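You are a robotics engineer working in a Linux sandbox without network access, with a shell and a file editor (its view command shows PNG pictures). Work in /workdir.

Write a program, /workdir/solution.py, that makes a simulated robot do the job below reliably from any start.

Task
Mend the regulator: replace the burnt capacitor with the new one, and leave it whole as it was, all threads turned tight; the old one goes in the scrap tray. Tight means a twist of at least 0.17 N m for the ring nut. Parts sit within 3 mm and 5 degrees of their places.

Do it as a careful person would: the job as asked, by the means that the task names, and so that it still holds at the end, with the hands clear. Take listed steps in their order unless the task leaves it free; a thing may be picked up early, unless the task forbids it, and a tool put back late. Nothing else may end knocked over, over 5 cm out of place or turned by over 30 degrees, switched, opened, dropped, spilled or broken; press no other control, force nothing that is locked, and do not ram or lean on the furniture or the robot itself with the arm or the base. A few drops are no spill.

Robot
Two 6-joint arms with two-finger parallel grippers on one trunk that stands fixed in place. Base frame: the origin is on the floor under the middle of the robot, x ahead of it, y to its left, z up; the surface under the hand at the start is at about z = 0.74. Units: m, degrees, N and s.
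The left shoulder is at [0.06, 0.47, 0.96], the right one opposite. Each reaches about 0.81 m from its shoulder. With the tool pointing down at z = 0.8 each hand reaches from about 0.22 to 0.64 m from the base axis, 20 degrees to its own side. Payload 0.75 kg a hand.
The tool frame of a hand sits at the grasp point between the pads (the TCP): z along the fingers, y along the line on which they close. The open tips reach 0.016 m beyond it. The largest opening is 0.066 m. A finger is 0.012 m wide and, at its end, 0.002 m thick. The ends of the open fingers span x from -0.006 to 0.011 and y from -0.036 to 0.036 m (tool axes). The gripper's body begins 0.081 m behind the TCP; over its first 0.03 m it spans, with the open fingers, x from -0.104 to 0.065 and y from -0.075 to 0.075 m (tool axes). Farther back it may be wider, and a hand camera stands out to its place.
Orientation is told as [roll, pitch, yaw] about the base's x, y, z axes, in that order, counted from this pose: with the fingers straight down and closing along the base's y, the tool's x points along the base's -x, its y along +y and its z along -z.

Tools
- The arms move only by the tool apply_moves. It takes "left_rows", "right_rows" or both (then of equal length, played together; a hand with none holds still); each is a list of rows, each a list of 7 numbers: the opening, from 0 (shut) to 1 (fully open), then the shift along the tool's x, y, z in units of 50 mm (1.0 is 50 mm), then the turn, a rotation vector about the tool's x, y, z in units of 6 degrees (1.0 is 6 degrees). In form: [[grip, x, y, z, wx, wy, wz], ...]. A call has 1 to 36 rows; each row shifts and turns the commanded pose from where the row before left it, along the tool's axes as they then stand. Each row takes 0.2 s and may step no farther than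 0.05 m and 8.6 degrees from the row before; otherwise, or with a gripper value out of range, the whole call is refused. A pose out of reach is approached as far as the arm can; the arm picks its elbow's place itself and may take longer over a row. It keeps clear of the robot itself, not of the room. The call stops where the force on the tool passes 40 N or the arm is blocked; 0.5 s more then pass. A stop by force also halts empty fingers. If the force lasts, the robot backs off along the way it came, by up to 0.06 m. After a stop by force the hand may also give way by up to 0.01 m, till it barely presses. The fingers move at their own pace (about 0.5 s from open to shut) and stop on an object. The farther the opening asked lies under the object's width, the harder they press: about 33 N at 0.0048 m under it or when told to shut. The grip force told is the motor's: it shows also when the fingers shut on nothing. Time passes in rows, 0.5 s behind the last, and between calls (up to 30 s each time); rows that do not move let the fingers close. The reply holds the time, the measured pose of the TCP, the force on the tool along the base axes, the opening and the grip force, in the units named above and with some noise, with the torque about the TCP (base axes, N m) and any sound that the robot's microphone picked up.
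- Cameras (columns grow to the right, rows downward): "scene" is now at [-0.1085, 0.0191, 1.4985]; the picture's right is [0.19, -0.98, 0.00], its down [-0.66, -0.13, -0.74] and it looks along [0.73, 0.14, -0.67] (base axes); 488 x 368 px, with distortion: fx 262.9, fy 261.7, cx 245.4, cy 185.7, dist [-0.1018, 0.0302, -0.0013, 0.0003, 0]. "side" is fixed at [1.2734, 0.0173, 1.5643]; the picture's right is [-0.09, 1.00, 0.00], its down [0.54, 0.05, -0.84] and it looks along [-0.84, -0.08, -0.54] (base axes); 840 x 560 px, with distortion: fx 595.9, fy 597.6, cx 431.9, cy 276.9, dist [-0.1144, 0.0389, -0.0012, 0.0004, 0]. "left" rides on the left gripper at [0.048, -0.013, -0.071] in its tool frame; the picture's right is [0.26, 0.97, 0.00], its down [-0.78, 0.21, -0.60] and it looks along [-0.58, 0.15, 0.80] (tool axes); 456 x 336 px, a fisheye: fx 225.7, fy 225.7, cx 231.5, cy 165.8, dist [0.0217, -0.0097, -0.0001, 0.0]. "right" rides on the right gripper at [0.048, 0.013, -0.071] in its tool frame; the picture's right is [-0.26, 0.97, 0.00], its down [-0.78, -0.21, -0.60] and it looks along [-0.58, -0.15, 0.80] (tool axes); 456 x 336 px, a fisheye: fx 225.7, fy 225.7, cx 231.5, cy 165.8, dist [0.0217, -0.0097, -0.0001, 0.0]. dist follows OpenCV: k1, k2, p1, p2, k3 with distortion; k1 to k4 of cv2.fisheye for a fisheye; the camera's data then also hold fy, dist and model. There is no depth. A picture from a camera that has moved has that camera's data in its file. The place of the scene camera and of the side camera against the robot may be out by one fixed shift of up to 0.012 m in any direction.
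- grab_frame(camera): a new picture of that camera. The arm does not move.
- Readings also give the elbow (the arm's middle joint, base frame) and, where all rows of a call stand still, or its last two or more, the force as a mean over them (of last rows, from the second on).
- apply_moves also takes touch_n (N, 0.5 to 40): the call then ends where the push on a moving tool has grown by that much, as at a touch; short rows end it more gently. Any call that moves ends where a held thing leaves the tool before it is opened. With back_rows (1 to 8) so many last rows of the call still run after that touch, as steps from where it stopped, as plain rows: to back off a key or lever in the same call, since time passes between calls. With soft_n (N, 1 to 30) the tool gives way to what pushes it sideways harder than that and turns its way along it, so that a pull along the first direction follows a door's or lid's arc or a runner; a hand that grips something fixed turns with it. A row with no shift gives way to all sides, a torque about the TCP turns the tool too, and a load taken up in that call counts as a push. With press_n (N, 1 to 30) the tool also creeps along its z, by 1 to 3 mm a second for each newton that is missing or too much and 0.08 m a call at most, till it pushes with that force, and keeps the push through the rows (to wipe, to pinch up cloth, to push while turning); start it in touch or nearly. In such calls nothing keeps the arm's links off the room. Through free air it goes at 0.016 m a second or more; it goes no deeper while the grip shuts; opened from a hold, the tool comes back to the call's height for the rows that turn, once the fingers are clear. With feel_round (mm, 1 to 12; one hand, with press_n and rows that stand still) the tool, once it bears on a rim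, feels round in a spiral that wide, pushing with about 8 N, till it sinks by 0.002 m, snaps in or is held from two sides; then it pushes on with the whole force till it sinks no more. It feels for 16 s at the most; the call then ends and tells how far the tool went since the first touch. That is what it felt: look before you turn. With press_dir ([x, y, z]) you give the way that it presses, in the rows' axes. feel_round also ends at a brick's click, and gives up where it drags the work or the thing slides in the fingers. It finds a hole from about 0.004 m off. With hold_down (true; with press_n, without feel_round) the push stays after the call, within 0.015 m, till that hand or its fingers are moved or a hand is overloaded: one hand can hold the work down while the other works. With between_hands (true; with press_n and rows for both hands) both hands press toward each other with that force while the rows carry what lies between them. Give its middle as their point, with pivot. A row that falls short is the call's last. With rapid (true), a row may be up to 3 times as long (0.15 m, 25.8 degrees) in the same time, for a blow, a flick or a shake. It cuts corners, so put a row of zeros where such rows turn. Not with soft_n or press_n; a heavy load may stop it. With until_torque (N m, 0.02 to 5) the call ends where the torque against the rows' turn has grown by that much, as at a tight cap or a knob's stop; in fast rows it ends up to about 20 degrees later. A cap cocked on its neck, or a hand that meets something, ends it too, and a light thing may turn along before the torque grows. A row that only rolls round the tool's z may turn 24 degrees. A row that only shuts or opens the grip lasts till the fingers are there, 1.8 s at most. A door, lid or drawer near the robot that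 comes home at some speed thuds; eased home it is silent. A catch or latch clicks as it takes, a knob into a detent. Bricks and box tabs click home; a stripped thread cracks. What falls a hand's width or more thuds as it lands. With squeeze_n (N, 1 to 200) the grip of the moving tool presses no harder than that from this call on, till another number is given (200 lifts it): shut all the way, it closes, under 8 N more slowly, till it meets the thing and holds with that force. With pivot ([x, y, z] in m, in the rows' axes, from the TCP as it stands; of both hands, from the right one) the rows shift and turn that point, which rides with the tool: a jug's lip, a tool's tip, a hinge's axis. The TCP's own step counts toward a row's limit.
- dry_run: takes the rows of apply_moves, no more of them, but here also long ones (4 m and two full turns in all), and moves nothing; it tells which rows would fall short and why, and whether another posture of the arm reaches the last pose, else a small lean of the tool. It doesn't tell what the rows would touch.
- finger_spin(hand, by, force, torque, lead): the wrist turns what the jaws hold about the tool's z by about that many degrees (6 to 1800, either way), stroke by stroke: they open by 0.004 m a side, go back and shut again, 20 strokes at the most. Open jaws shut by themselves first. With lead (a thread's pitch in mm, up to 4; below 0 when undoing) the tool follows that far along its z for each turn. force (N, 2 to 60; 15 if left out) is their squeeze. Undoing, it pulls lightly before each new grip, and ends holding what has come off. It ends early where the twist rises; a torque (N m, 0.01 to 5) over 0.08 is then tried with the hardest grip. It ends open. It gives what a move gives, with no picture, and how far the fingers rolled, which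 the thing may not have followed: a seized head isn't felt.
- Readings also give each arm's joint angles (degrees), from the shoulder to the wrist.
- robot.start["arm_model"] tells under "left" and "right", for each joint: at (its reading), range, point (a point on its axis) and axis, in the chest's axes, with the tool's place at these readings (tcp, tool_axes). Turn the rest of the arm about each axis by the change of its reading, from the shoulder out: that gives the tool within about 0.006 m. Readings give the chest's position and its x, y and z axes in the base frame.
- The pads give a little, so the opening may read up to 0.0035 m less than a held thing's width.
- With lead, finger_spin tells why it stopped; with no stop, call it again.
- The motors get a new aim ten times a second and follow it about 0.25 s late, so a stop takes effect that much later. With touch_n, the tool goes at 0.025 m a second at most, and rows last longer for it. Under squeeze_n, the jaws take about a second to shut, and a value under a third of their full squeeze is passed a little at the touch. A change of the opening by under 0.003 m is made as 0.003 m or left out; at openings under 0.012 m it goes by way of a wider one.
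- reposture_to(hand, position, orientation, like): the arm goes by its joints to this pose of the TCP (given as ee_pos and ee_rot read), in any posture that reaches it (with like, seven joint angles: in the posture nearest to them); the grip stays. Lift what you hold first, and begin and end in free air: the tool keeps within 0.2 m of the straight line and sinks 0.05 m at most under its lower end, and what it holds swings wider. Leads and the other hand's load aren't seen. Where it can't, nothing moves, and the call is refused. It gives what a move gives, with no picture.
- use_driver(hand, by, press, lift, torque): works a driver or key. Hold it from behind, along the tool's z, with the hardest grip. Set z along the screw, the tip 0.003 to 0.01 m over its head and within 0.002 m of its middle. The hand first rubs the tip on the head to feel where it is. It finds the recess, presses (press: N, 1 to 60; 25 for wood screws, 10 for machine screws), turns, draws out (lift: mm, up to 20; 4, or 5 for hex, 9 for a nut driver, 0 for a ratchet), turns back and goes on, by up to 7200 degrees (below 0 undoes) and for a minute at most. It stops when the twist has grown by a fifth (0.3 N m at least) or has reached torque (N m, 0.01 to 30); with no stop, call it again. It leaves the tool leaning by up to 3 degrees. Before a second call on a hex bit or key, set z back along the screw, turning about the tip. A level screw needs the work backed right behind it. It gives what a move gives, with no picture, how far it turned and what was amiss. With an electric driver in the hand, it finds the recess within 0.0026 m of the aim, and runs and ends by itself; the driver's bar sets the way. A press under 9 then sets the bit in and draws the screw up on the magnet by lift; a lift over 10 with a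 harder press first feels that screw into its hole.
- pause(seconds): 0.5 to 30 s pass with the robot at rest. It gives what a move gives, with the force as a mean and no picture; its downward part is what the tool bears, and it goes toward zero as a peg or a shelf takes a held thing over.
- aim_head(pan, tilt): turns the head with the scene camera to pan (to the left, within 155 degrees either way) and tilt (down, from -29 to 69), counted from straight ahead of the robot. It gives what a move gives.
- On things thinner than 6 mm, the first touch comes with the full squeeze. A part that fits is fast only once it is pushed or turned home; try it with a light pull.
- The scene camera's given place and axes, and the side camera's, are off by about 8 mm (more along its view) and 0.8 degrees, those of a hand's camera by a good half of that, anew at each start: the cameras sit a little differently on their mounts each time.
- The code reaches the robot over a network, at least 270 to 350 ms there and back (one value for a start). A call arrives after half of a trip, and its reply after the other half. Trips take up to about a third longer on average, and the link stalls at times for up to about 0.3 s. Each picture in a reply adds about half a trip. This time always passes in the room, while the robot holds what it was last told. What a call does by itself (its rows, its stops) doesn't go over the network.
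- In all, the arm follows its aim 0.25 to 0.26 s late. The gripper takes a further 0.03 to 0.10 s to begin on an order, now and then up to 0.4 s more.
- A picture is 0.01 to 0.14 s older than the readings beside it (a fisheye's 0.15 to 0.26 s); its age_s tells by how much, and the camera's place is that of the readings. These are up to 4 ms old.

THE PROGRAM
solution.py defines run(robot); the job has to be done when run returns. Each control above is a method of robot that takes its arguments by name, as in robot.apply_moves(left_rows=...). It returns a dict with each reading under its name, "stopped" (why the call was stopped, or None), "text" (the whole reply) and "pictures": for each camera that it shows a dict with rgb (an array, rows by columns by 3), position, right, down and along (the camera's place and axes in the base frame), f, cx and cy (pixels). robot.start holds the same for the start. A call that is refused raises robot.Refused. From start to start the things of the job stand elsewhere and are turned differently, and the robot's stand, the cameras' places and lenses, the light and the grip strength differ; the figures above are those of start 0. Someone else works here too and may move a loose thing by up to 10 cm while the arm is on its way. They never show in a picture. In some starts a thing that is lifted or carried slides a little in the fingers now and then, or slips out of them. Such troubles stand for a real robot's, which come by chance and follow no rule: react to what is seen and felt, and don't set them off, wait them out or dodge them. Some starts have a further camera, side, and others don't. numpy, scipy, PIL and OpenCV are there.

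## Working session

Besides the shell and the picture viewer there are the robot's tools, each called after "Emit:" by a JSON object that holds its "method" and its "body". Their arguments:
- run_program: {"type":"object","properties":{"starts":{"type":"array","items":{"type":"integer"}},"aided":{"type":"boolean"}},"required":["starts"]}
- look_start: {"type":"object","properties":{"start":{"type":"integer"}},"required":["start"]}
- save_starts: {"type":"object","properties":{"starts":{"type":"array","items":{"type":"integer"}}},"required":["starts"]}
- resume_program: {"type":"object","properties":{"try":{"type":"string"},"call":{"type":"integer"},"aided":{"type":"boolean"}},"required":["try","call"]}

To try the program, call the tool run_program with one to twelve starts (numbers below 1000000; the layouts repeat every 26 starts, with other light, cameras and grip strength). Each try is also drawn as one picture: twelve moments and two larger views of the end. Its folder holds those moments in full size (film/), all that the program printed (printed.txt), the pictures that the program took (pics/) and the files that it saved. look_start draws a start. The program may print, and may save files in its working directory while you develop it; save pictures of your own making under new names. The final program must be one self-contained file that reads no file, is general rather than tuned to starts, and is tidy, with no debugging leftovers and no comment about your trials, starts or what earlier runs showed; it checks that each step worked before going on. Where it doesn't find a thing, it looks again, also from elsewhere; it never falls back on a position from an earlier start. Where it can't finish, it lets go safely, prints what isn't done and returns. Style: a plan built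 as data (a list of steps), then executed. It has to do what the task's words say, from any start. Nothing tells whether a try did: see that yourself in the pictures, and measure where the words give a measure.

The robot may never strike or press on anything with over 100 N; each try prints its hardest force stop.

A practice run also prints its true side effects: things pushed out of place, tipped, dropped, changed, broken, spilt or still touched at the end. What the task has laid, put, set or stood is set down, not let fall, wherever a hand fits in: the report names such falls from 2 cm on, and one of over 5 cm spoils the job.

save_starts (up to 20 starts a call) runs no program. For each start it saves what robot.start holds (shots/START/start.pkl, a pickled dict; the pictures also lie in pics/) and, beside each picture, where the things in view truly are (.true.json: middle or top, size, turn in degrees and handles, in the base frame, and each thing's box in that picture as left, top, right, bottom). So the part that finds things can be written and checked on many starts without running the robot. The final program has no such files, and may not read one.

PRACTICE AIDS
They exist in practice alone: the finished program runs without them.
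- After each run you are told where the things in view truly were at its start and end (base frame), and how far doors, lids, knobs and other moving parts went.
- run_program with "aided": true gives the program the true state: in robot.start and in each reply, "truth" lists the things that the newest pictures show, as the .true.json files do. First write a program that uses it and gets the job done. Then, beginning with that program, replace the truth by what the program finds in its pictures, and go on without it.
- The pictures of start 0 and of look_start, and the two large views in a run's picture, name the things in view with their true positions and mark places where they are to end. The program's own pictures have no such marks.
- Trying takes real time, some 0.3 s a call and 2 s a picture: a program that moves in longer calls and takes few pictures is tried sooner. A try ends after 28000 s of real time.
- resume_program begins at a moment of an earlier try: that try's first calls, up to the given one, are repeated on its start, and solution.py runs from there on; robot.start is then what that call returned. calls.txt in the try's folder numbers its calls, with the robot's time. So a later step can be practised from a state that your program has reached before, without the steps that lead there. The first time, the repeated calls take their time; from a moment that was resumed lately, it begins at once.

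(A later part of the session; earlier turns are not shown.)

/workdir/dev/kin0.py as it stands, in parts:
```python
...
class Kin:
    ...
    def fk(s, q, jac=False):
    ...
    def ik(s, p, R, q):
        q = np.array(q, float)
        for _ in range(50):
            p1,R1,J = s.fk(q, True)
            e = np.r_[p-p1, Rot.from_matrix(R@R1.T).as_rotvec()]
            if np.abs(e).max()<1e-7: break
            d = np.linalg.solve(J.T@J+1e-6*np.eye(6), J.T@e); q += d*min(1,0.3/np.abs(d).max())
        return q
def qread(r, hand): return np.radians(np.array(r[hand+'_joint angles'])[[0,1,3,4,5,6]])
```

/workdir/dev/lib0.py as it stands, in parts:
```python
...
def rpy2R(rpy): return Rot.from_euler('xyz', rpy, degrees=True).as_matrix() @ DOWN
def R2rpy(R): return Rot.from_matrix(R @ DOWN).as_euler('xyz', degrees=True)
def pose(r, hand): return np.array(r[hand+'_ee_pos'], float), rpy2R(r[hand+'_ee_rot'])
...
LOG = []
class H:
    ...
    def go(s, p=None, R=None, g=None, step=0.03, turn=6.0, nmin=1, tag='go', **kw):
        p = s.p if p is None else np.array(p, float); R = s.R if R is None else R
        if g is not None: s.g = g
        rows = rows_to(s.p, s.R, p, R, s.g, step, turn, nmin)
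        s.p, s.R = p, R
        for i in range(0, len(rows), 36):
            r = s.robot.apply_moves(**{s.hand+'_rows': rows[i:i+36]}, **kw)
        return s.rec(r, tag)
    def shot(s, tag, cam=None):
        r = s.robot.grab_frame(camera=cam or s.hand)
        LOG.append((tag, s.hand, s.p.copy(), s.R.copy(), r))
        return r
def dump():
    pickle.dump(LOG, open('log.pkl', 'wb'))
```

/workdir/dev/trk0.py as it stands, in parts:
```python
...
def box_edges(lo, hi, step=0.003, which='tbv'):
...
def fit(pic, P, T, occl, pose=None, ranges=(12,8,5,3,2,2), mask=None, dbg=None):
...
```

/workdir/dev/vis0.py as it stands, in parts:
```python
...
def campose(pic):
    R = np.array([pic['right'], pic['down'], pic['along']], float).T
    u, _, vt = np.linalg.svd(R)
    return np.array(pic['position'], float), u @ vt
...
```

```bash
cd /workdir/dev; head -12 ../runs/004_start0/printed.txt | cut -c1-300; cat > t3.py <<'EOF'
from kin0 import *; from lib0 import *; import sys
np.set_printoptions(suppress=True, linewidth=200, precision=2, floatmode='fixed', sign=' ')
st = pickle.load(open('../shots/0/start.pkl','rb')); K = Kin(st,'left')
L = pickle.load(open(sys.argv[1]+'/log.pkl','rb'))
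qp = qread(st,'left')
for tag,h,pc,Rc,r in L:
    if 'left_ee_pos' not in r: continue
    q = qread(r,h); p,R = pose(r,h); p1,R1,J = K.fk(q,True)
    qm = K.ik(p,R,q); qc = K.ik(pc,Rc,q)
    tau = J.T@np.r_[r['left_wrist_force'], r['left_ft_torque']]
    print(f'{tag:5}',((p-pc)*1000),'dq',np.degrees(qm-qp),'c-m',np.degrees(qc-qm),'tau',tau[[0,1,2,4]]); qp=qm
EOF
python3 t3.py ../runs/004_start0
```

```text
every row is in reach
left hand would fall short: row 2 (row 2: the arm is stretched; short by 0.276 m and 0.0 degrees; no clear posture reaches the last pose from here)
[go] t=3.0 cmd [0.442 0.185 0.93 ] [0. 0. 0.] got [0.4398 0.187  0.9296] [0.4, 0.3, 0.0] d=[-2.2  2.  -0.4] F=[-8.5, 6.0, 0.1] T=[0.14, 0.3, 0.0] w=0.066 gf=0.1 q=[36.7, 25.9, 0.0, 78.4, -0.1, 76.2, 36.7] stop=None pics=[]
[out] t=4.2 cmd [0.467 0.185 0.88 ] [0. 0. 0.] got [0.4672 0.188  0.8794] [0.4, 0.4, 0.2] d=[ 0.2  3.  -0.6] F=[-11.1, 8.1, 0.8] T=[0.17, 0.31, 0.06] w=0.066 gf=0.0 q=[34.8, 33.2, 0.0, 76.1, -0.1, 71.3, 34.9] stop=None pics=[]
[in] t=5.2 cmd [0.442 0.185 0.88 ] [0. 0. 0.] got [0.4451 0.1871 0.8686] [0.8, 0.9, -0.2] d=[  3.1   2.1 -11.4] F=[13.8, -10.0, -1.8] T=[0.21, 0.28, 0.01] w=0.066 gf=0.2 q=[36.4, 31.2, 0.0, 81.8, -0.1, 68.3, 36.1] stop=None pics=[]
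[out] t=6.2 cmd [0.442 0.21  0.88 ] [0. 0. 0.] got [0.4446 0.2093 0.8702] [0.8, 0.9, 0.2] d=[ 2.6 -0.7 -9.8] F=[13.0, -8.8, -1.6] T=[0.17, 0.29, 0.03] w=0.066 gf=0.1 q=[34.2, 28.7, 0.0, 85.9, -0.1, 66.6, 34.3] stop=None pics=[]
[in] t=7.2 cmd [0.442 0.185 0.88 ] [0. 0. 0.] got [0.4422 0.1848 0.8792] [0.1, -0.1, -0.3] d=[ 0.2 -0.2 -0.8] F=[-10.9, 7.0, 0.6] T=[-0.22, -0.27, 0.01] w=0.066 gf=0.1 q=[36.8, 29.4, 0.0, 82.8, -0.1, 67.8, 36.5] stop=None pics=[]
[out] t=8.3 cmd [0.442 0.185 0.905] [0. 0. 0.] got [0.4409 0.186  0.8895] [1.1, 1.2, -0.1] d=[ -1.1   1.  -15.5] F=[0.4, -0.1, -6.9] T=[-0.25, -0.25, -0.02] w=0.066 gf=0.1 q=[36.8, 29.4, 0.0, 80.8, -0.1, 71.5, 36.6] stop=None pics=[]
[in] t=9.3 cmd [0.442 0.185 0.88 ] [0. 0. 0.] got [0.4444 0.1832 0.8831] [-0.1, -0.3, 0.0] d=[ 2.4 -1.8  3.1] F=[2.5, -1.6, 5.2] T=[0.16, 0.26, 0.0] w=0.066 gf=0.0 q=[36.8, 29.4, 0.0, 81.9, -0.1, 68.4, 36.7] stop=None pics=[]
[out] t=10.3 cmd [0.417 0.185 0.88 ] [0. 0. 0.] got [0.4162 0.1842 0.8725] [0.8, 0.8, -0.2] d=[-0.8 -0.8 -7.5] F=[11.8, -9.8, -2.2] T=[0.15, 0.28, 0.03] w=0.066 gf=0.2 q=[38.8, 27.0, 0.0, 88.2, -0.1, 65.9, 38.7] stop=None pics=[]
[in] t=11.3 cmd [0.442 0.185 0.88 ] [0. 0. 0.] got [0.4393 0.1847 0.8793] [0.1, -0.1, 0.2] d=[-2.7 -0.3 -0.7] F=[-10.0, 7.9, -0.8] T=[-0.27, -0.19, 0.04] w=0.066 gf=0.0 q=[37.0, 29.0, 0.0, 83.5, -0.1, 67.6, 37.2] stop=None pics=[]
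[out] t=12.3 cmd [0.442 0.16  0.88 ] [0. 0. 0.] got [0.4383 0.1611 0.8786] [0.1, -0.1, -0.2] d=[-3.7  1.1 -1.4] F=[-11.6, 8.2, -0.6] T=[-0.23, -0.26, -0.05] w=0.066 gf=0.0 q=[39.3, 31.6, 0.0, 79.1, -0.1, 69.4, 39.0] stop=None pics=[]
go    [-2.20  2.00 -0.40] dq [ 17.03  34.95 -22.69  -0.12 -12.45  17.11] c-m [-0.02  0.23 -0.46  0.15 -0.25 -0.06] tau [ 0.12  0.59  3.14  2.40]
out   [ 0.20  3.00 -0.60] dq [-2.00  7.29 -2.35  0.04 -4.87 -1.81] c-m [ 0.26 -0.12  0.08  0.10 -0.52  0.02] tau [-0.22  1.06  4.23  3.10]
in    [  3.10   2.10 -11.40] dq [ 1.60 -2.08  5.87 -0.02 -3.14  1.21] c-m [ 0.38 -1.86  0.85  0.13 -0.19  0.53] tau [-0.07 -0.34 -4.56 -3.06]
out   [ 2.60 -0.70 -9.80] dq [-2.15 -2.50  4.00 -0.04 -1.50 -1.73] c-m [ 0.04 -1.97  1.29  0.17 -0.51 -0.22] tau [-0.04 -0.33 -4.33 -2.81]
in    [ 0.20 -0.20 -0.80] dq [ 2.59  0.74 -3.15  0.02  1.19  2.09] c-m [-0.06 -0.10  0.00  0.15  0.12  0.18] tau [ 0.43  0.41  3.53  2.23]
out   [ -1.10   1.00 -15.50] dq [-0.01  0.00 -2.10 -0.02  3.73  0.18] c-m [-0.05 -1.81 -0.09  0.18  0.28  0.00] tau [-0.06  2.90  1.44 -0.47]
in    [ 2.40 -1.80  3.10] dq [-0.01  0.03  1.23  0.07 -3.19  0.08] c-m [-0.04 -0.13  0.86  0.11 -0.43 -0.08] tau [-0.10 -2.42 -2.07 -0.29]
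out   [-0.80 -0.80 -7.50] dq [ 2.03 -2.40  6.30 -0.03 -2.48  1.84] c-m [-0.20 -1.27  0.55  0.14 -0.41 -0.05] tau [ 0.09 -0.02 -4.12 -2.76]
in    [-2.70 -0.30 -0.70] dq [-1.79  1.94 -4.74 -0.01  1.66 -1.38] c-m [-0.28  0.32 -0.70  0.15  0.39 -0.54] tau [-0.18  1.10  3.91  2.23]
out   [-3.70  1.10 -1.40] dq [ 2.28  2.61 -4.35  0.00  1.75  1.88] c-m [-0.23  0.59 -1.31  0.15  0.74 -0.08] tau [ 0.53  1.10  4.15  2.48]
in    [-1.00  2.10 -9.90] dq [-2.62 -1.10  3.68 -0.04 -1.30 -2.11] c-m [ 0.06 -1.18 -0.02  0.19 -0.06 -0.31] tau [-1.03  0.14 -4.21 -2.98]
out   [ 0.50  1.20  2.80] dq [-0.03  0.29  2.07  0.02 -4.00 -0.12] c-m [ 0.08  0.53 -0.33  0.18  0.19 -0.19] tau [ 0.07 -2.33 -1.85 -0.19]
in    [ -3.00   3.80 -14.70] dq [-0.01 -0.24 -1.15  0.02  3.25 -0.03] c-m [ 0.09 -1.23 -0.94  0.15  0.69 -0.16] tau [ 0.16  3.12  1.48 -0.47]
out   [-2.70  1.50 -1.60] dq [-1.56  2.15 -6.47  0.07  2.90 -1.58] c-m [-0.07  0.45 -1.11  0.09  0.60 -0.30] tau [-0.49  0.99  4.02  2.50]
in    [-0.60  0.90 -9.40] dq [ 1.65 -2.09  5.25 -0.03 -2.02  1.26] c-m [-0.00 -1.29  0.28  0.12 -0.19  0.16] tau [ 0.07  0.11 -4.12 -2.93]
out   [-0.20  0.40 -8.40] dq [-2.45 -2.56  4.21 -0.05 -1.65 -2.03] c-m [-0.04 -1.34  0.50  0.16 -0.36 -0.30] tau [ 0.02 -0.17 -4.68 -3.12]
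in    [-3.40  0.90 -0.10] dq [ 2.66  0.67 -2.88  0.01  1.00  2.16] c-m [-0.22  0.60 -1.05  0.15  0.47  0.02] tau [ 0.13  1.08  4.15  2.38]
out   [ -2.50   0.40 -11.90] dq [-0.02  0.13 -2.91  0.02  4.14  0.06] c-m [-0.19 -1.24 -0.33  0.13  0.23 -0.03] tau [ 0.32  3.15  2.10 -0.06]
in    [ 2.80 -3.70  3.20] dq [ 0.00  0.87  0.52  0.02 -3.03  0.10] c-m [-0.20 -0.40  1.34  0.11 -0.64 -0.13] tau [-0.14 -1.69 -1.21  0.06]
out   [ 2.70 -1.80 -9.20] dq [ 1.73 -1.90  5.83 -0.12 -2.45  1.78] c-m [-0.05 -2.03  1.49  0.23 -0.65 -0.04] tau [-0.01  0.01 -4.13 -2.78]
in    [-0.60 -0.10 -0.80] dq [-1.82  1.47 -4.28  0.07  1.60 -1.55] c-m [-0.11  0.03 -0.22  0.15  0.21 -0.37] tau [-0.44  0.64  3.57  2.17]
out   [-1.40  2.50 -2.00] dq [ 2.16  2.62 -4.29 -0.01  1.81  1.76] c-m [ 0.06  0.28 -0.90  0.17  0.49  0.20] tau [ 0.25  1.63  4.69  2.67]
in    [-0.60  2.40 -9.70] dq [-2.39 -1.40  4.03 -0.03 -1.49 -1.88] c-m [ 0.11 -1.19  0.04  0.19 -0.11 -0.25] tau [-0.35 -0.02 -4.63 -3.26]
out   [ 1.50  0.50  4.40] dq [-0.00  0.41  1.56  0.08 -3.53 -0.12] c-m [ 0.11  0.40  0.23  0.11 -0.33 -0.13] tau [ 0.28 -2.05 -1.79 -0.23]
in    [ -2.50   3.70 -12.20] dq [-0.00 -0.49 -0.90 -0.04  3.17  0.00] c-m [ 0.12 -1.11 -0.62  0.15  0.25 -0.13] tau [-0.28  3.05  1.15 -0.71]
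up2   [ -2.40   3.60 -12.10] dq [ 0.01 -0.05 -0.35 -0.02  0.54 -0.08] c-m [ 0.11 -1.21 -0.43  0.18  0.02 -0.05] tau [-0.43  3.05  0.80 -0.96]
up2   [ -2.60   3.70 -12.90] dq [ 0.00 -0.13 -0.02  0.00  0.15  0.00] c-m [ 0.10 -1.22 -0.58  0.18  0.18 -0.05] tau [-0.14  2.52  0.63 -0.90]
up2   [ -2.50   3.50 -13.60] dq [ 0.01 -0.06 -0.16  0.00  0.22  0.01] c-m [ 0.09 -1.30 -0.58  0.18  0.27 -0.07] tau [-0.03  3.50  1.50 -0.66]
up2   [ -1.90   3.00 -13.60] dq [ 0.01 -0.01 -0.39  0.00  0.41  0.00] c-m [ 0.08 -1.43 -0.36  0.18  0.17 -0.07] tau [-0.40  3.22  1.59 -0.46]
up2   [ -1.90   3.00 -13.80] dq [ 0.00 -0.14 -0.14  0.00  0.27 -0.00] c-m [ 0.08 -1.44 -0.39  0.18  0.21 -0.07] tau [ 0.00  2.94  1.14 -0.68]
up2   [ -1.90   3.00 -13.80] dq [ 0.00 -0.15 -0.15  0.00  0.30 -0.00] c-m [ 0.08 -1.42 -0.41  0.18  0.21 -0.07] tau [-0.27  2.75  0.87 -0.84]
up2   [ -2.30   3.20 -14.10] dq [ 0.01 -0.21  0.01  0.00  0.20  0.01] c-m [ 0.07 -1.35 -0.59  0.17  0.33 -0.08] tau [ 0.05  2.84  0.91 -0.86]
up2   [ -1.90   3.30 -14.10] dq [-0.04 -0.10 -0.24 -0.00  0.34 -0.04] c-m [ 0.11 -1.39 -0.53  0.18  0.30 -0.04] tau [ 0.18  3.16  1.46 -0.58]
up2   [ -1.80   3.10 -13.20] dq [ 0.04 -0.22 -0.21 -0.06  0.36 -0.04] c-m [ 0.08 -1.30 -0.50  0.24  0.26  0.00] tau [ 0.02  2.98  0.72 -1.06]
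up2   [ -1.80   3.10 -13.20] dq [-0.02 -0.09 -0.25  0.06  0.42 -0.05] c-m [ 0.10 -1.34 -0.43  0.18  0.15  0.05] tau [ 0.08  3.21  1.12 -0.89]
up2   [ -1.30   2.60 -13.30] dq [ 0.00 -0.09 -0.23  0.02  0.18 -0.00] c-m [ 0.10 -1.37 -0.39  0.16  0.28  0.05] tau [-0.27  2.98  1.47 -0.52]
up2   [ -0.90   2.20 -13.10] dq [ 0.01 -0.05 -0.37  0.00  0.41  0.01] c-m [ 0.09 -1.45 -0.21  0.15  0.18  0.04] tau [-0.10  2.86  1.46 -0.47]
dn2   [ -0.50   2.20 -10.50] dq [-0.03  0.02 -0.16 -0.00  0.14 -0.03] c-m [ 0.11 -1.35  0.14  0.16 -0.27  0.07] tau [ 0.24  1.69 -0.75 -1.38]
dn2   [ 0.00  1.80 -8.20] dq [ 0.02 -0.05  0.01 -0.04 -0.19  0.03] c-m [ 0.10 -1.17  0.31  0.20 -0.40  0.04] tau [ 0.29  0.56 -1.94 -1.48]
dn2   [ 0.60  1.00 -6.30] dq [ 0.04 -0.05  0.10 -0.02 -0.41  0.05] c-m [ 0.05 -0.99  0.39  0.22 -0.30 -0.01] tau [ 0.25  0.06 -2.64 -1.83]
dn2   [ 1.10  0.80 -4.90] dq [-0.03 -0.05  0.20  0.04 -0.43 -0.05] c-m [ 0.09 -0.81  0.38  0.17 -0.19  0.03] tau [-0.35 -1.15 -3.61 -1.98]
dn2   [ 1.20  0.80 -3.50] dq [-0.02 -0.04  0.18  0.02 -0.29 -0.02] c-m [ 0.10 -0.64  0.38  0.15 -0.21  0.05] tau [-0.12 -1.05 -2.92 -1.46]
dn2   [ 0.90  1.10 -2.80] dq [-0.01  0.01  0.25 -0.00 -0.26 -0.01] c-m [ 0.11 -0.52  0.31  0.15 -0.27  0.06] tau [ 0.36 -1.34 -3.57 -1.87]
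dn2   [ 1.20  0.80 -1.60] dq [-0.00  0.04  0.09  0.02 -0.27 -0.01] c-m [ 0.11 -0.42  0.39  0.13 -0.31  0.07] tau [ 0.10 -1.20 -3.21 -1.63]
dn2   [ 1.60  0.60  0.00] dq [ 0.01 -0.03  0.14 -0.04 -0.32  0.02] c-m [ 0.11 -0.25  0.42  0.17 -0.29  0.04] tau [-0.22 -1.61 -2.82 -1.16]
dn2   [ 1.70  0.60  0.80] dq [-0.02  0.01  0.23  0.02 -0.38 -0.02] c-m [ 0.12 -0.12  0.36  0.15 -0.22  0.07] tau [ 0.60 -1.52 -2.30 -0.83]
dn2   [ 2.00  0.30  2.20] dq [ 0.02 -0.02  0.16 -0.04 -0.36  0.04] c-m [ 0.10  0.05  0.37  0.19 -0.17  0.03] tau [-0.04 -2.43 -2.29 -0.42]
dn2   [ 2.30  0.20  3.00] dq [-0.02  0.05  0.16  0.02 -0.35 -0.03] c-m [ 0.12  0.14  0.37  0.17 -0.13  0.06] tau [-0.12 -2.02 -1.83 -0.25]
dn2   [ 1.90  0.30  3.40] dq [ 0.02  0.05  0.25 -0.00 -0.30  0.02] c-m [ 0.10  0.25  0.28  0.17 -0.14  0.04] tau [ 0.38 -2.35 -1.81 -0.09]
x1    [ 0.70  0.50  1.10] dq [ 0.01  0.30 -0.03 -0.04  0.02  0.03] c-m [ 0.01  0.10  0.06  0.22 -0.06 -0.07] tau [ 0.17 -1.21  0.33  0.94]
x1    [-0.50  0.40  0.30] dq [ 0.03  0.13 -0.06 -0.02  0.07  0.04] c-m [-0.09  0.11 -0.14  0.24 -0.02 -0.18] tau [ 0.15  0.30  2.99  2.03]
x1    [-1.40  0.30 -0.20] dq [-0.02  0.11 -0.09  0.06  0.06 -0.05] c-m [-0.14  0.15 -0.30  0.17  0.03 -0.20] tau [ 0.48  1.08  4.20  2.42]
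x1    [-1.40  1.00 -0.10] dq [-0.14  0.06 -0.13 -0.00  0.07 -0.14] c-m [-0.07  0.23 -0.42  0.17  0.07 -0.13] tau [-0.26  1.33  4.10  2.28]
x1    [-1.70  0.80  0.20] dq [-0.03  0.10 -0.24  0.00  0.14 -0.03] c-m [-0.11  0.28 -0.44  0.17  0.04 -0.17] tau [ 0.23  0.74  4.00  2.47]
x1    [-0.50  0.90  0.00] dq [-0.14  0.28 -0.44 -0.06  0.08 -0.12] c-m [-0.04  0.15 -0.26  0.24  0.07 -0.13] tau [-0.02  0.80  4.14  2.54]
x1    [-1.20  0.40  0.90] dq [ 0.03  0.03 -0.24  0.00  0.21  0.03] c-m [-0.14  0.26 -0.27  0.24 -0.03 -0.22] tau [ 0.11  0.93  4.17  2.48]
x1    [-1.50  0.10  0.10] dq [-0.05  0.25 -0.26  0.06  0.10 -0.17] c-m [-0.16  0.17 -0.27  0.17 -0.02 -0.13] tau [ 0.63  1.25  4.25  2.52]
-x1   [-0.30  0.20  0.10] dq [-0.02  0.02 -0.03 -0.00  0.01 -0.02] c-m [-0.07 -0.00  0.02  0.17 -0.14 -0.03] tau [ 0.19  0.23  2.39  1.66]
-x1   [ 0.80  0.20  0.10] dq [-0.01  0.02 -0.03 -0.00  0.01 -0.01] c-m [ 0.01 -0.17  0.31  0.17 -0.26  0.05] tau [ 0.18  0.68  1.64  0.81]
-x1   [ 1.70  0.20  0.00] dq [ 0.01 -0.01  0.03 -0.00 -0.03  0.01] c-m [ 0.07 -0.31  0.53  0.17 -0.34  0.11] tau [ 0.12 -0.84 -1.95 -1.08]
-x1   [ 2.10  0.70 -1.30] dq [ 0.00  0.04  0.20 -0.02 -0.10  0.11] c-m [ 0.14 -0.50  0.59  0.20 -0.35  0.07] tau [-0.18 -1.53 -3.10 -1.40]
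-x1   [ 1.80  1.50 -2.40] dq [-0.00 -0.06  0.33  0.04 -0.05 -0.02] c-m [ 0.21 -0.59  0.52  0.16 -0.41  0.16] tau [-0.33 -1.00 -2.88 -1.47]
-x1   [ 2.50  1.00 -2.70] dq [ 0.07  0.03  0.01  0.00 -0.04  0.07] c-m [ 0.21 -0.77  0.77  0.16 -0.48  0.16] tau [-0.05 -0.95 -2.81 -1.45]
-x1   [ 1.70  1.70 -5.20] dq [ 0.08  0.02  0.48 -0.04 -0.22  0.09] c-m [ 0.21 -0.94  0.55  0.20 -0.36  0.13] tau [-0.35 -0.68 -3.54 -2.11]
-x1   [ 1.90  1.60 -5.40] dq [ 0.07 -0.09  0.20  0.00 -0.11  0.07] c-m [ 0.21 -1.00  0.60  0.20 -0.36  0.14] tau [ 0.12 -1.04 -3.91 -2.28]
-x1   [ 2.10  1.60 -6.20] dq [ 0.03 -0.01  0.18  0.06 -0.09  0.01] c-m [ 0.25 -1.14  0.67  0.14 -0.38  0.20] tau [-0.04 -0.29 -3.41 -2.18]
-x1   [ 1.60  0.90 -7.40] dq [ 0.21 -0.01  0.27 -0.08 -0.20  0.24] c-m [ 0.12 -1.27  0.65  0.22 -0.28  0.04] tau [-0.16 -0.70 -3.84 -2.31]
pause [ 1.30  1.00 -7.40] dq [ 0.01 -0.05  0.09  0.00 -0.04  0.01] c-m [ 0.11 -1.21  0.56  0.22 -0.24  0.03] tau [-0.04 -0.44 -3.02 -1.86]
pause [ 1.10  1.00 -7.20] dq [-0.02 -0.08  0.10  0.09 -0.08 -0.05] c-m [ 0.12 -1.13  0.45  0.13 -0.16  0.08] tau [ 0.25  0.11 -2.26 -1.55]
pause [ 1.10  1.10 -6.80] dq [-0.01 -0.04 -0.01 -0.00  0.05 -0.01] c-m [ 0.13 -1.09  0.47  0.13 -0.21  0.09] tau [-0.17  0.31 -1.56 -1.18]
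go    [ 1.00  1.10 -6.70] dq [ 0.03 -0.07  0.11 -0.06 -0.11  0.06] c-m [ 0.10 -1.02  0.36  0.20 -0.10  0.03] tau [-0.36  0.06 -1.77 -1.22]
go    [ 1.00  1.00 -6.60] dq [ 0.01  0.00 -0.03  0.00  0.02  0.01] c-m [ 0.09 -1.02  0.39  0.20 -0.13  0.02] tau [ 0.05  0.22 -1.34 -1.00]
```

```bash
cd /workdir/dev; cat > lib1.py <<'EOF'
np.set_printoptions(suppress=True, linewidth=200, precision=2)
WID = np.radians([0.26, 1.7, 1.05, 0.5, 0.65, 0.3])
class A(H):
    def __init__(s, robot, hand):
        super().__init__(robot, hand)
        s.K = Kin(robot.start, hand); s.mid = np.radians([0, -0.5, 0, 0, 0, 0.0])
        s.dp = np.zeros(3); s.dR = np.eye(3); s.verbose = True
    def qm(s): return s.K.ik(*pose(s.r, s.hand), qread(s.r, s.hand))
    def true(s):
        p, R = pose(s.r, s.hand); return p + s.dp, s.dR @ R
    def rec(s, r, tag=''):
        s.r = r; p, R = s.true(); h = s.hand
        print(f"[{tag}] t={r['time_s']} true {np.round(p*1000,1)} {np.round(R2rpy(R),1)} c-m={np.round((s.p-pose(r,h)[0])*1000,1)} F={r[h+'_wrist_force']} T={r[h+'_ft_torque']} w={r[h+'_width']} gf={r[h+'_grasp_force']} stop={r['stopped']}")
        extra = [l for l in r['text'].split('\n') if not l.startswith(('left_','right_','time_s','chest','head',"left joints","right joints"))]
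        if extra: print('    >>', extra)
        LOG.append((tag, s.hand, s.p.copy(), s.R.copy(), r))
        return r
    def servo(s, p, R, n=4, tol=0.0006, g=None, tag='servo', **kw):
        p = np.array(p, float) - s.dp; R = s.dR.T @ R
        for i in range(n):
            qm = s.qm(); qt = s.K.ik(p, R, qm); d = qt - qm
            pm, Rm = pose(s.r, s.hand)
            if i and np.linalg.norm(pm-p) < tol and Rot.from_matrix(Rm.T@R).magnitude() < np.radians(0.4): break
            sg = np.clip(d/np.radians(0.06), -1, 1)
            qc = qt + s.mid + sg*WID/2
            s.go(*s.K.fk(qc), g=g, tag=tag, **kw)
            q2 = s.qm(); moved = (q2-qm)*np.sign(d) > np.radians(0.12)
            err = qt - q2
            s.mid += np.where(moved, err, np.where(abs(sg) == 1, err*0.8, 0))
    def sync(s, g=None):
        s.p, s.R = pose(s.r, s.hand)
    def look(s, P, T, occl, tag='look'):
        pic = s.shot(tag)['pictures'][s.hand]
        p0, R0 = campose(pic); pm, Rm = pose(s.r, s.hand)
        g = (pm + s.dp + s.dR@(p0-pm), s.dR@R0)
        p, R = fit(pic, P, T, occl, g)
        s.dR = R@R0.T; s.dp = p - s.dR@(p0-pm) - pm
        print('look', np.round(s.dp*1000,1), np.round(Rot.from_matrix(s.dR).as_rotvec(degrees=True),2))
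EOF
cat > e3.py <<'EOF'
def run(robot):
    L = A(robot, 'left')
    cov = ((0.413,0.155,0.775),(0.471,0.275,0.806)); brd=((0.367,-0.085,0.74),(0.687,0.515,0.764)); knob=((0.427,0.17,0.806),(0.457,0.2,0.833))
    a=box_edges(*cov, which='tv'); b=box_edges(*brd, step=0.008, which='t')
    P=np.vstack([a[0],b[0]]);T=np.vstack([a[1],b[1]])
    D = rpy2R([0,0,0]); k = np.array([0.442,0.185,0])
    Z = lambda z: np.array([0,0,z])
    try:
        L.servo(k+Z(0.90), D, n=1); L.look(P,T,[cov,brd,knob])
        L.servo(k+Z(0.865), D); L.look(P,T,[cov,brd,knob])
        L.servo(k+Z(0.835), D); L.look(P,T,[cov,brd,knob])
        L.servo(k+Z(0.835), D)
        L.go(g=0, tag='shut'); L.shot('grip')
        for i in range(8):
            L.go(L.p+Z(0.006), tag='pull'); print([(t['name'],t['centre']) for t in L.shot('pull')['truth'] if 'centre' in t and t['name'][:3] in ('reg','spe')])
        L.servo(k+Z(0.89), D, n=1); L.shot('up')
        L.servo(k+[-0.03,0,0.89], D, n=1); L.shot('up')
    finally:
        dump()
EOF
cat > mk.sh <<'EOF'
cat lib0.py kin0.py vis0.py trk0.py lib1.py $1 | grep -v '^from vis0' > ../solution.py
EOF
sh mk.sh e3.py
```

```text
(no output)
```

Emit:
{"method": "run_program", "body": {"starts": [0], "aided": true}}

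```text
start 0: the program ran to its end; ended at 34 s after 38 calls; force stops 0; side effects: regulator base was pushed out of place; speed knob is still touched; picture: runs/005_start0/film.png
truly, at the start (base frame, m): regulator cover middle [0.442, 0.215, 0.79], turned -90.0 degrees; new capacitor middle [0.427, 0.075, 0.781], turned -90.0 degrees; ring nut middle [0.442, 0.185, 0.81], turned -90.0 degrees; speed knob middle [0.442, 0.185, 0.825], turned -90.0 degrees; scrap tray top [0.442, -0.02, 0.768], turned -90.0 degrees; scrap tray middle [0.442, -0.02, 0.776], turned -90.0 degrees; regulator base middle [0.442, 0.215, 0.795], turned -90.0 degrees; brown job board middle [0.527, 0.215, 0.755], turned -90.0 degrees
truly, at the end (base frame, m): regulator cover middle [0.41, 0.211, 0.842], turned -91.0 degrees; new capacitor middle [0.427, 0.075, 0.781], turned -90.0 degrees; ring nut middle [0.41, 0.181, 0.862], turned -91.0 degrees; speed knob middle [0.41, 0.181, 0.877], turned -91.0 degrees; scrap tray top [0.442, -0.02, 0.768], turned -90.0 degrees; regulator base middle [0.41, 0.211, 0.847], turned -91.0 degrees; brown job board middle [0.527, 0.215, 0.755], turned -90.0 degrees; scrap tray middle [0.442, -0.02, 0.776], turned -90.0 degrees; leaflet middle [0.797, 0.215, 0.873], turned -90.0 degrees
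.2, 2.0] T=[0.04, -0.17, -0.06] w=0.029 gf=33.2 stop=None
[pull] t=19.4 true [442.6 183.9 837.7] [-0.3  0.5  0.6] c-m=[ 1.3 -3.7  5.1] F=[-8.4, 6.7, -3.2] T=[-0.18, -0.32, -0.04] w=0.029 gf=33.0 stop=None
[('regulator cover', [0.441, 0.21, 0.792]), ('speed knob', [0.441, 0.18, 0.826]), ('regulator base', [0.441, 0.21, 0.796])]
[pull] t=20.9 true [442.  184.5 839.3] [0.  0.9 0.6] c-m=[ 1.9 -4.3  9.5] F=[-3.8, 2.3, -6.2] T=[-0.22, -0.32, -0.03] w=0.029 gf=32.5 stop=None
[('regulator cover', [0.44, 0.211, 0.793]), ('speed knob', [0.441, 0.18, 0.828]), ('regulator base', [0.44, 0.211, 0.798])]
[pull] t=22.4 true [440.9 185.1 840.7] [0.4 1.4 0.6] c-m=[ 3.  -4.9 14.1] F=[-1.1, 0.6, -8.3] T=[-0.24, -0.34, -0.03] w=0.029 gf=32.7 stop=None
[('regulator cover', [0.439, 0.212, 0.795]), ('speed knob', [0.439, 0.181, 0.829]), ('regulator base', [0.439, 0.212, 0.8])]
[pull] t=24.0 true [440.6 184.9 843.7] [0.5 1.6 0.6] c-m=[ 3.3 -4.7 17.1] F=[2.0, -1.7, -9.9] T=[-0.19, -0.32, -0.06] w=0.029 gf=32.4 stop=None
[('regulator cover', [0.439, 0.212, 0.798]), ('speed knob', [0.439, 0.181, 0.832]), ('regulator base', [0.439, 0.212, 0.803])]
[pull] t=25.4 true [441.2 183.6 849.4] [0.6 1.6 0.6] c-m=[ 2.7 -3.4 17.4] F=[2.3, 0.5, -10.3] T=[-0.22, -0.32, -0.03] w=0.029 gf=33.0 stop=None
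[('regulator cover', [0.439, 0.21, 0.804]), ('speed knob', [0.44, 0.18, 0.838]), ('regulator base', [0.439, 0.21, 0.808])]
[pull] t=26.9 true [442.1 182.9 855. ] [0.6 1.6 0.5] c-m=[ 1.8 -2.7 17.8] F=[1.7, -0.1, -9.9] T=[-0.23, -0.35, -0.02] w=0.029 gf=32.5 stop=None
[('regulator cover', [0.44, 0.21, 0.81]), ('speed knob', [0.441, 0.179, 0.844]), ('regulator base', [0.44, 0.21, 0.814])]
[pull] t=28.5 true [441.4 183.3 862. ] [0.6 1.5 0.5] c-m=[ 2.5 -3.1 16.8] F=[3.1, -2.5, -10.6] T=[-0.22, -0.34, -0.05] w=0.029 gf=33.2 stop=None
[('regulator cover', [0.439, 0.21, 0.817]), ('speed knob', [0.44, 0.18, 0.851]), ('regulator base', [0.439, 0.21, 0.821])]
[pull] t=29.9 true [440.6 184.  867.5] [0.6 1.6 0.5] c-m=[ 3.3 -3.8 17.3] F=[1.2, -0.2, -10.3] T=[-0.24, -0.32, -0.03] w=0.029 gf=32.9 stop=None
[('regulator cover', [0.438, 0.211, 0.822]), ('speed knob', [0.439, 0.18, 0.856]), ('regulator base', [0.438, 0.211, 0.827])]
[servo] t=31.5 true [442.2 186.1 888.6] [0.4 0.1 0.2] c-m=[ 2.4 -4.  16.2] F=[3.9, -1.5, -9.3] T=[-0.32, -0.2, 0.05] w=0.029 gf=33.1 stop=None
[servo] t=33.2 true [411.8 184.8 888. ] [-0.2 -0.1  0. ] c-m=[-1.3 -3.2 12.4] F=[13.0, -10.3, -4.7] T=[0.22, 0.23, -0.05] w=0.029 gf=33.1 stop=None
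```

```bash
cd /workdir; R=$(ls -d runs/* | tail -1); cat $R/printed.txt; ls $R/pics/*left.png
```

```text
[servo] t=2.5 true [443.9 187.2 898.4] [ 0.2 -0.2  0.2] c-m=[ 0.2 -5.2  1.3] F=[-10.1, 7.3, 0.2] T=[0.19, 0.32, 0.0] w=0.066 gf=0.1 stop=None
look [-0.1 -0.7  1.1] [-0.93 -1.7  -0.5 ]
[servo] t=4.2 true [443.2 185.3 864.4] [ 0.3  0.2 -0. ] c-m=[-5.3 -1.7 -3.1] F=[1.7, -1.7, 5.1] T=[0.28, 0.26, -0.01] w=0.066 gf=0.0 stop=None
[servo] t=5.3 true [442.2 185.4 863.6] [-0.  0. -0.] c-m=[-3.1 -3.4 12.4] F=[10.6, -8.5, -3.6] T=[0.17, 0.08, -0.03] w=0.066 gf=0.1 stop=None
[servo] t=6.3 true [443.  184.5 867.9] [ 0.3 -0.2 -0.3] c-m=[-0.6 -3.9 14.6] F=[0.3, -0.7, -7.1] T=[-0.26, -0.22, -0.01] w=0.066 gf=0.1 stop=None
[servo] t=7.3 true [439.7 184.5 862.2] [-0.1  0.2  0.1] c-m=[-1.9  0.5  3.1] F=[5.8, -5.2, -0.1] T=[0.2, 0.12, -0.02] w=0.066 gf=0.1 stop=None
look [ 0.1 -0.6  1. ] [-0.99 -1.64 -0.53]
[servo] t=9.0 true [440.7 186.4 837.2] [ 0.  -0.2  0.1] c-m=[-0.8  0.7 -3.7] F=[1.3, -1.0, 4.6] T=[0.11, 0.34, 0.0] w=0.066 gf=0.1 stop=None
[servo] t=10.0 true [442.4 183.4 835.5] [-0.2  0.3  0. ] c-m=[ 0.5 -2.   0.6] F=[-10.9, 8.3, 0.1] T=[-0.21, -0.32, 0.02] w=0.066 gf=0.1 stop=None
[servo] t=11.1 true [441.7 186.  835.5] [ 0.3 -0.2 -0.1] c-m=[ 1.3 -1.9  9.5] F=[13.1, -10.5, -4.7] T=[0.15, 0.33, 0.05] w=0.066 gf=0.1 stop=None
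[servo] t=12.1 true [441.6 183.6 835.5] [-0.1  0.1  0.1] c-m=[ 1.4 -1.4 -0.3] F=[-11.0, 8.6, 0.0] T=[-0.18, -0.32, 0.0] w=0.066 gf=0.1 stop=None
look [ 0.1 -0.7  1.3] [-1.03 -1.59 -0.54]
[servo] t=13.6 true [440.9 185.7 832.9] [ 0.3  0.1 -0.4] c-m=[ 2.6 -0.5  9. ] F=[12.5, -9.2, -4.2] T=[0.17, 0.34, 0.09] w=0.066 gf=0.3 stop=None
[servo] t=14.6 true [442.9 184.4 835.9] [-0.3  0.   0.3] c-m=[ 4.  -3.6 14.1] F=[0.4, -0.6, -7.0] T=[-0.16, -0.37, -0.06] w=0.066 gf=0.1 stop=None
[servo] t=15.7 true [441.2 187.1 834.9] [ 0.4 -0.1 -0.4] c-m=[-1.1 -2.1  1.8] F=[6.4, -4.7, 1.4] T=[0.12, 0.26, 0.02] w=0.066 gf=0.0 stop=None
[servo] t=16.7 true [442.9 182.7 836.4] [-0.4 -0.1 -0.1] c-m=[ 1.  -2.5  0.4] F=[-11.4, 8.6, 1.0] T=[-0.12, -0.31, -0.02] w=0.066 gf=0.1 stop=None
[shut] t=18.0 true [443.8 183.6 836.5] [-0.5  0.1  0.6] c-m=[ 0.1 -3.4  0.3] F=[-9.9, 7.2, 2.0] T=[0.04, -0.17, -0.06] w=0.029 gf=33.2 stop=None
[pull] t=19.4 true [442.6 183.9 837.7] [-0.3  0.5  0.6] c-m=[ 1.3 -3.7  5.1] F=[-8.4, 6.7, -3.2] T=[-0.18, -0.32, -0.04] w=0.029 gf=33.0 stop=None
[('regulator cover', [0.441, 0.21, 0.792]), ('speed knob', [0.441, 0.18, 0.826]), ('regulator base', [0.441, 0.21, 0.796])]
[pull] t=20.9 true [442.  184.5 839.3] [0.  0.9 0.6] c-m=[ 1.9 -4.3  9.5] F=[-3.8, 2.3, -6.2] T=[-0.22, -0.32, -0.03] w=0.029 gf=32.5 stop=None
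[('regulator cover', [0.44, 0.211, 0.793]), ('speed knob', [0.441, 0.18, 0.828]), ('regulator base', [0.44, 0.211, 0.798])]
[pull] t=22.4 true [440.9 185.1 840.7] [0.4 1.4 0.6] c-m=[ 3.  -4.9 14.1] F=[-1.1, 0.6, -8.3] T=[-0.24, -0.34, -0.03] w=0.029 gf=32.7 stop=None
[('regulator cover', [0.439, 0.212, 0.795]), ('speed knob', [0.439, 0.181, 0.829]), ('regulator base', [0.439, 0.212, 0.8])]
[pull] t=24.0 true [440.6 184.9 843.7] [0.5 1.6 0.6] c-m=[ 3.3 -4.7 17.1] F=[2.0, -1.7, -9.9] T=[-0.19, -0.32, -0.06] w=0.029 gf=32.4 stop=None
[('regulator cover', [0.439, 0.212, 0.798]), ('speed knob', [0.439, 0.181, 0.832]), ('regulator base', [0.439, 0.212, 0.803])]
[pull] t=25.4 true [441.2 183.6 849.4] [0.6 1.6 0.6] c-m=[ 2.7 -3.4 17.4] F=[2.3, 0.5, -10.3] T=[-0.22, -0.32, -0.03] w=0.029 gf=33.0 stop=None
[('regulator cover', [0.439, 0.21, 0.804]), ('speed knob', [0.44, 0.18, 0.838]), ('regulator base', [0.439, 0.21, 0.808])]
[pull] t=26.9 true [442.1 182.9 855. ] [0.6 1.6 0.5] c-m=[ 1.8 -2.7 17.8] F=[1.7, -0.1, -9.9] T=[-0.23, -0.35, -0.02] w=0.029 gf=32.5 stop=None
[('regulator cover', [0.44, 0.21, 0.81]), ('speed knob', [0.441, 0.179, 0.844]), ('regulator base', [0.44, 0.21, 0.814])]
[pull] t=28.5 true [441.4 183.3 862. ] [0.6 1.5 0.5] c-m=[ 2.5 -3.1 16.8] F=[3.1, -2.5, -10.6] T=[-0.22, -0.34, -0.05] w=0.029 gf=33.2 stop=None
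[('regulator cover', [0.439, 0.21, 0.817]), ('speed knob', [0.44, 0.18, 0.851]), ('regulator base', [0.439, 0.21, 0.821])]
[pull] t=29.9 true [440.6 184.  867.5] [0.6 1.6 0.5] c-m=[ 3.3 -3.8 17.3] F=[1.2, -0.2, -10.3] T=[-0.24, -0.32, -0.03] w=0.029 gf=32.9 stop=None
[('regulator cover', [0.438, 0.211, 0.822]), ('speed knob', [0.439, 0.18, 0.856]), ('regulator base', [0.438, 0.211, 0.827])]
[servo] t=31.5 true [442.2 186.1 888.6] [0.4 0.1 0.2] c-m=[ 2.4 -4.  16.2] F=[3.9, -1.5, -9.3] T=[-0.32, -0.2, 0.05] w=0.029 gf=33.1 stop=None
[servo] t=33.2 true [411.8 184.8 888. ] [-0.2 -0.1  0. ] c-m=[-1.3 -3.2 12.4] F=[13.0, -10.3, -4.7] T=[0.22, 0.23, -0.05] w=0.029 gf=33.1 stop=None
runs/005_start0/pics/000_left.png
runs/005_start0/pics/002_left.png
runs/005_start0/pics/008_left.png
runs/005_start0/pics/014_left.png
runs/005_start0/pics/021_left.png
runs/005_start0/pics/023_left.png
runs/005_start0/pics/025_left.png
runs/005_start0/pics/028_left.png
runs/005_start0/pics/030_left.png
runs/005_start0/pics/032_left.png
runs/005_start0/pics/034_left.png
runs/005_start0/pics/037_left.png
runs/005_start0/pics/039_left.png
runs/005_start0/pics/041_left.png
runs/005_start0/pics/043_left.png
```

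```bash
cd /workdir; python3 -c "
import pickle,cv2,numpy as np
ims=[]
for s in range(26):
    d=pickle.load(open(f'shots/{s}/start.pkl','rb'))
    for h in ('left','right'):
        p=d['pictures'][h]
        if s<6: print(s,h,p['f'],p['fy'],p['cx'],p['cy'],p['dist'],p['rgb'].shape)
    if s<8:
        ims.append(d['pictures']['left']['rgb'][:,:,::-1]); ims.append(d['pictures']['right']['rgb'][:,:,::-1])
cv2.imwrite('v/b.png',np.vstack([np.hstack(ims[i*4:i*4+4]) for i in range(4)]))
"
```

```text
0 left 225.7 225.7 231.5 165.8 [ 0.0217 -0.0097 -0.0001  0.    ] (336, 456, 3)
0 right 225.7 225.7 231.5 165.8 [ 0.0217 -0.0097 -0.0001  0.    ] (336, 456, 3)
1 left 225.7 225.7 231.5 165.8 [ 0.0217 -0.0097 -0.0001  0.    ] (336, 456, 3)
1 right 225.7 225.7 231.5 165.8 [ 0.0217 -0.0097 -0.0001  0.    ] (336, 456, 3)
2 left 225.7 225.7 231.5 165.8 [ 0.0217 -0.0097 -0.0001  0.    ] (336, 456, 3)
2 right 225.7 225.7 231.5 165.8 [ 0.0217 -0.0097 -0.0001  0.    ] (336, 456, 3)
3 left 225.7 225.7 231.5 165.8 [ 0.0217 -0.0097 -0.0001  0.    ] (336, 456, 3)
3 right 225.7 225.7 231.5 165.8 [ 0.0217 -0.0097 -0.0001  0.    ] (336, 456, 3)
4 left 225.7 225.7 231.5 165.8 [ 0.0217 -0.0097 -0.0001  0.    ] (336, 456, 3)
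4 right 225.7 225.7 231.5 165.8 [ 0.0217 -0.0097 -0.0001  0.    ] (336, 456, 3)
5 left 225.7 225.7 231.5 165.8 [ 0.0217 -0.0097 -0.0001  0.    ] (336, 456, 3)
5 right 225.7 225.7 231.5 165.8 [ 0.0217 -0.0097 -0.0001  0.    ] (336, 456, 3)
```

View /workdir/v/b.png

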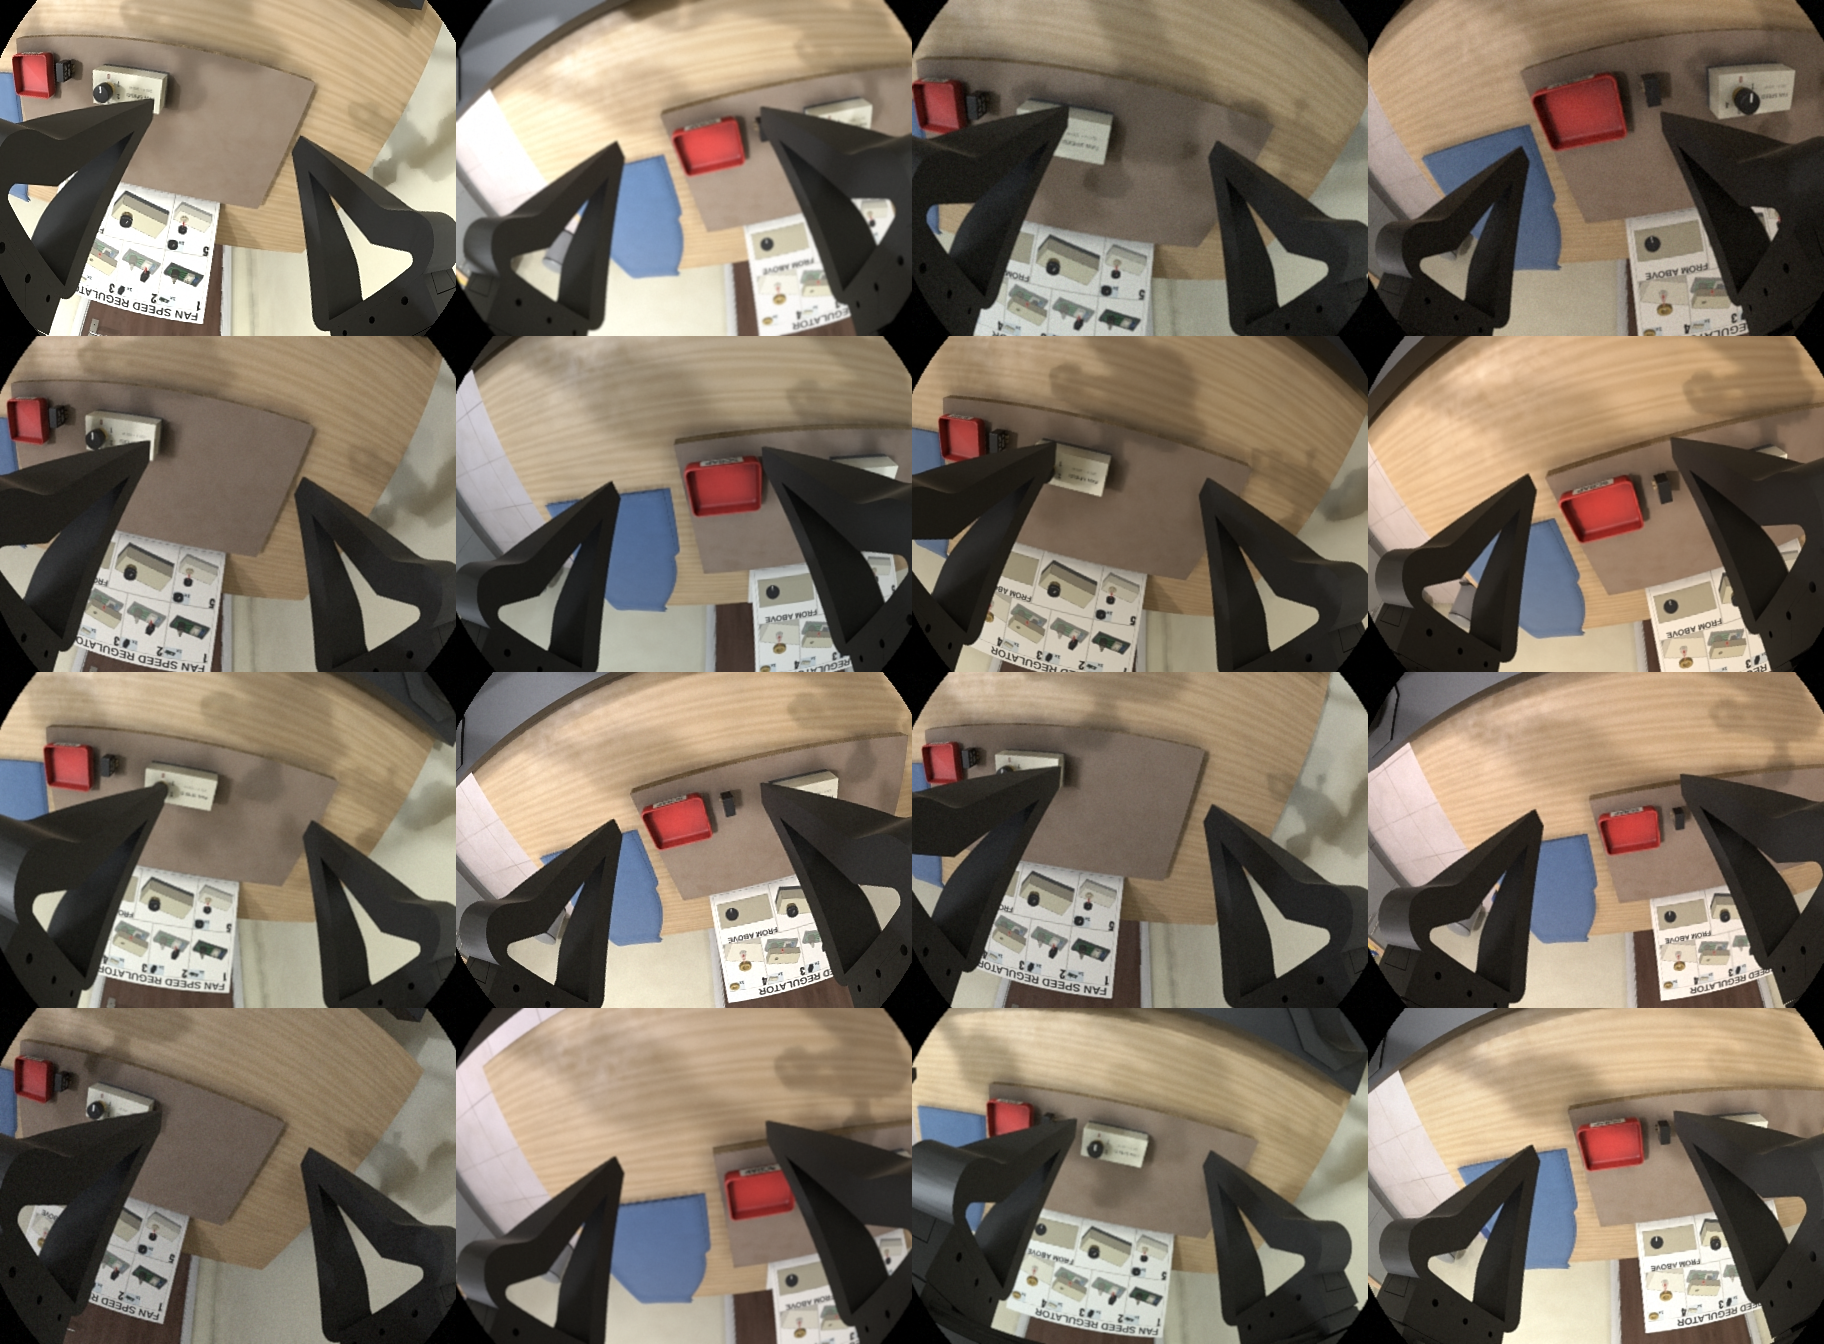

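```bash
cd /workdir/dev; cat > e4.py <<'EOF'
def run(robot):
    L = A(robot, 'left'); R = A(robot, 'right')
    D = rpy2R([0,0,0])
    try:
        L.servo([0.30,0.25,1.0], D, n=1); R.servo([0.30,-0.25,1.0], D, n=1)
        L.servo([0.30,0.25,0.88], rpy2R([0,15,0]), n=1); R.servo([0.30,-0.25,0.88], rpy2R([0,15,0]), n=1)
        for g in (1,0.8,0.6,0.45,0.3,0.15,0):
            for h in (L,R):
                h.go(g=g, nmin=3); h.shot('open%.2f'%g)
        L.shot('scene','scene'); L.shot('side','side')
    finally:
        dump()
EOF
sh mk.sh e4.py
```

```text
(no output)
```

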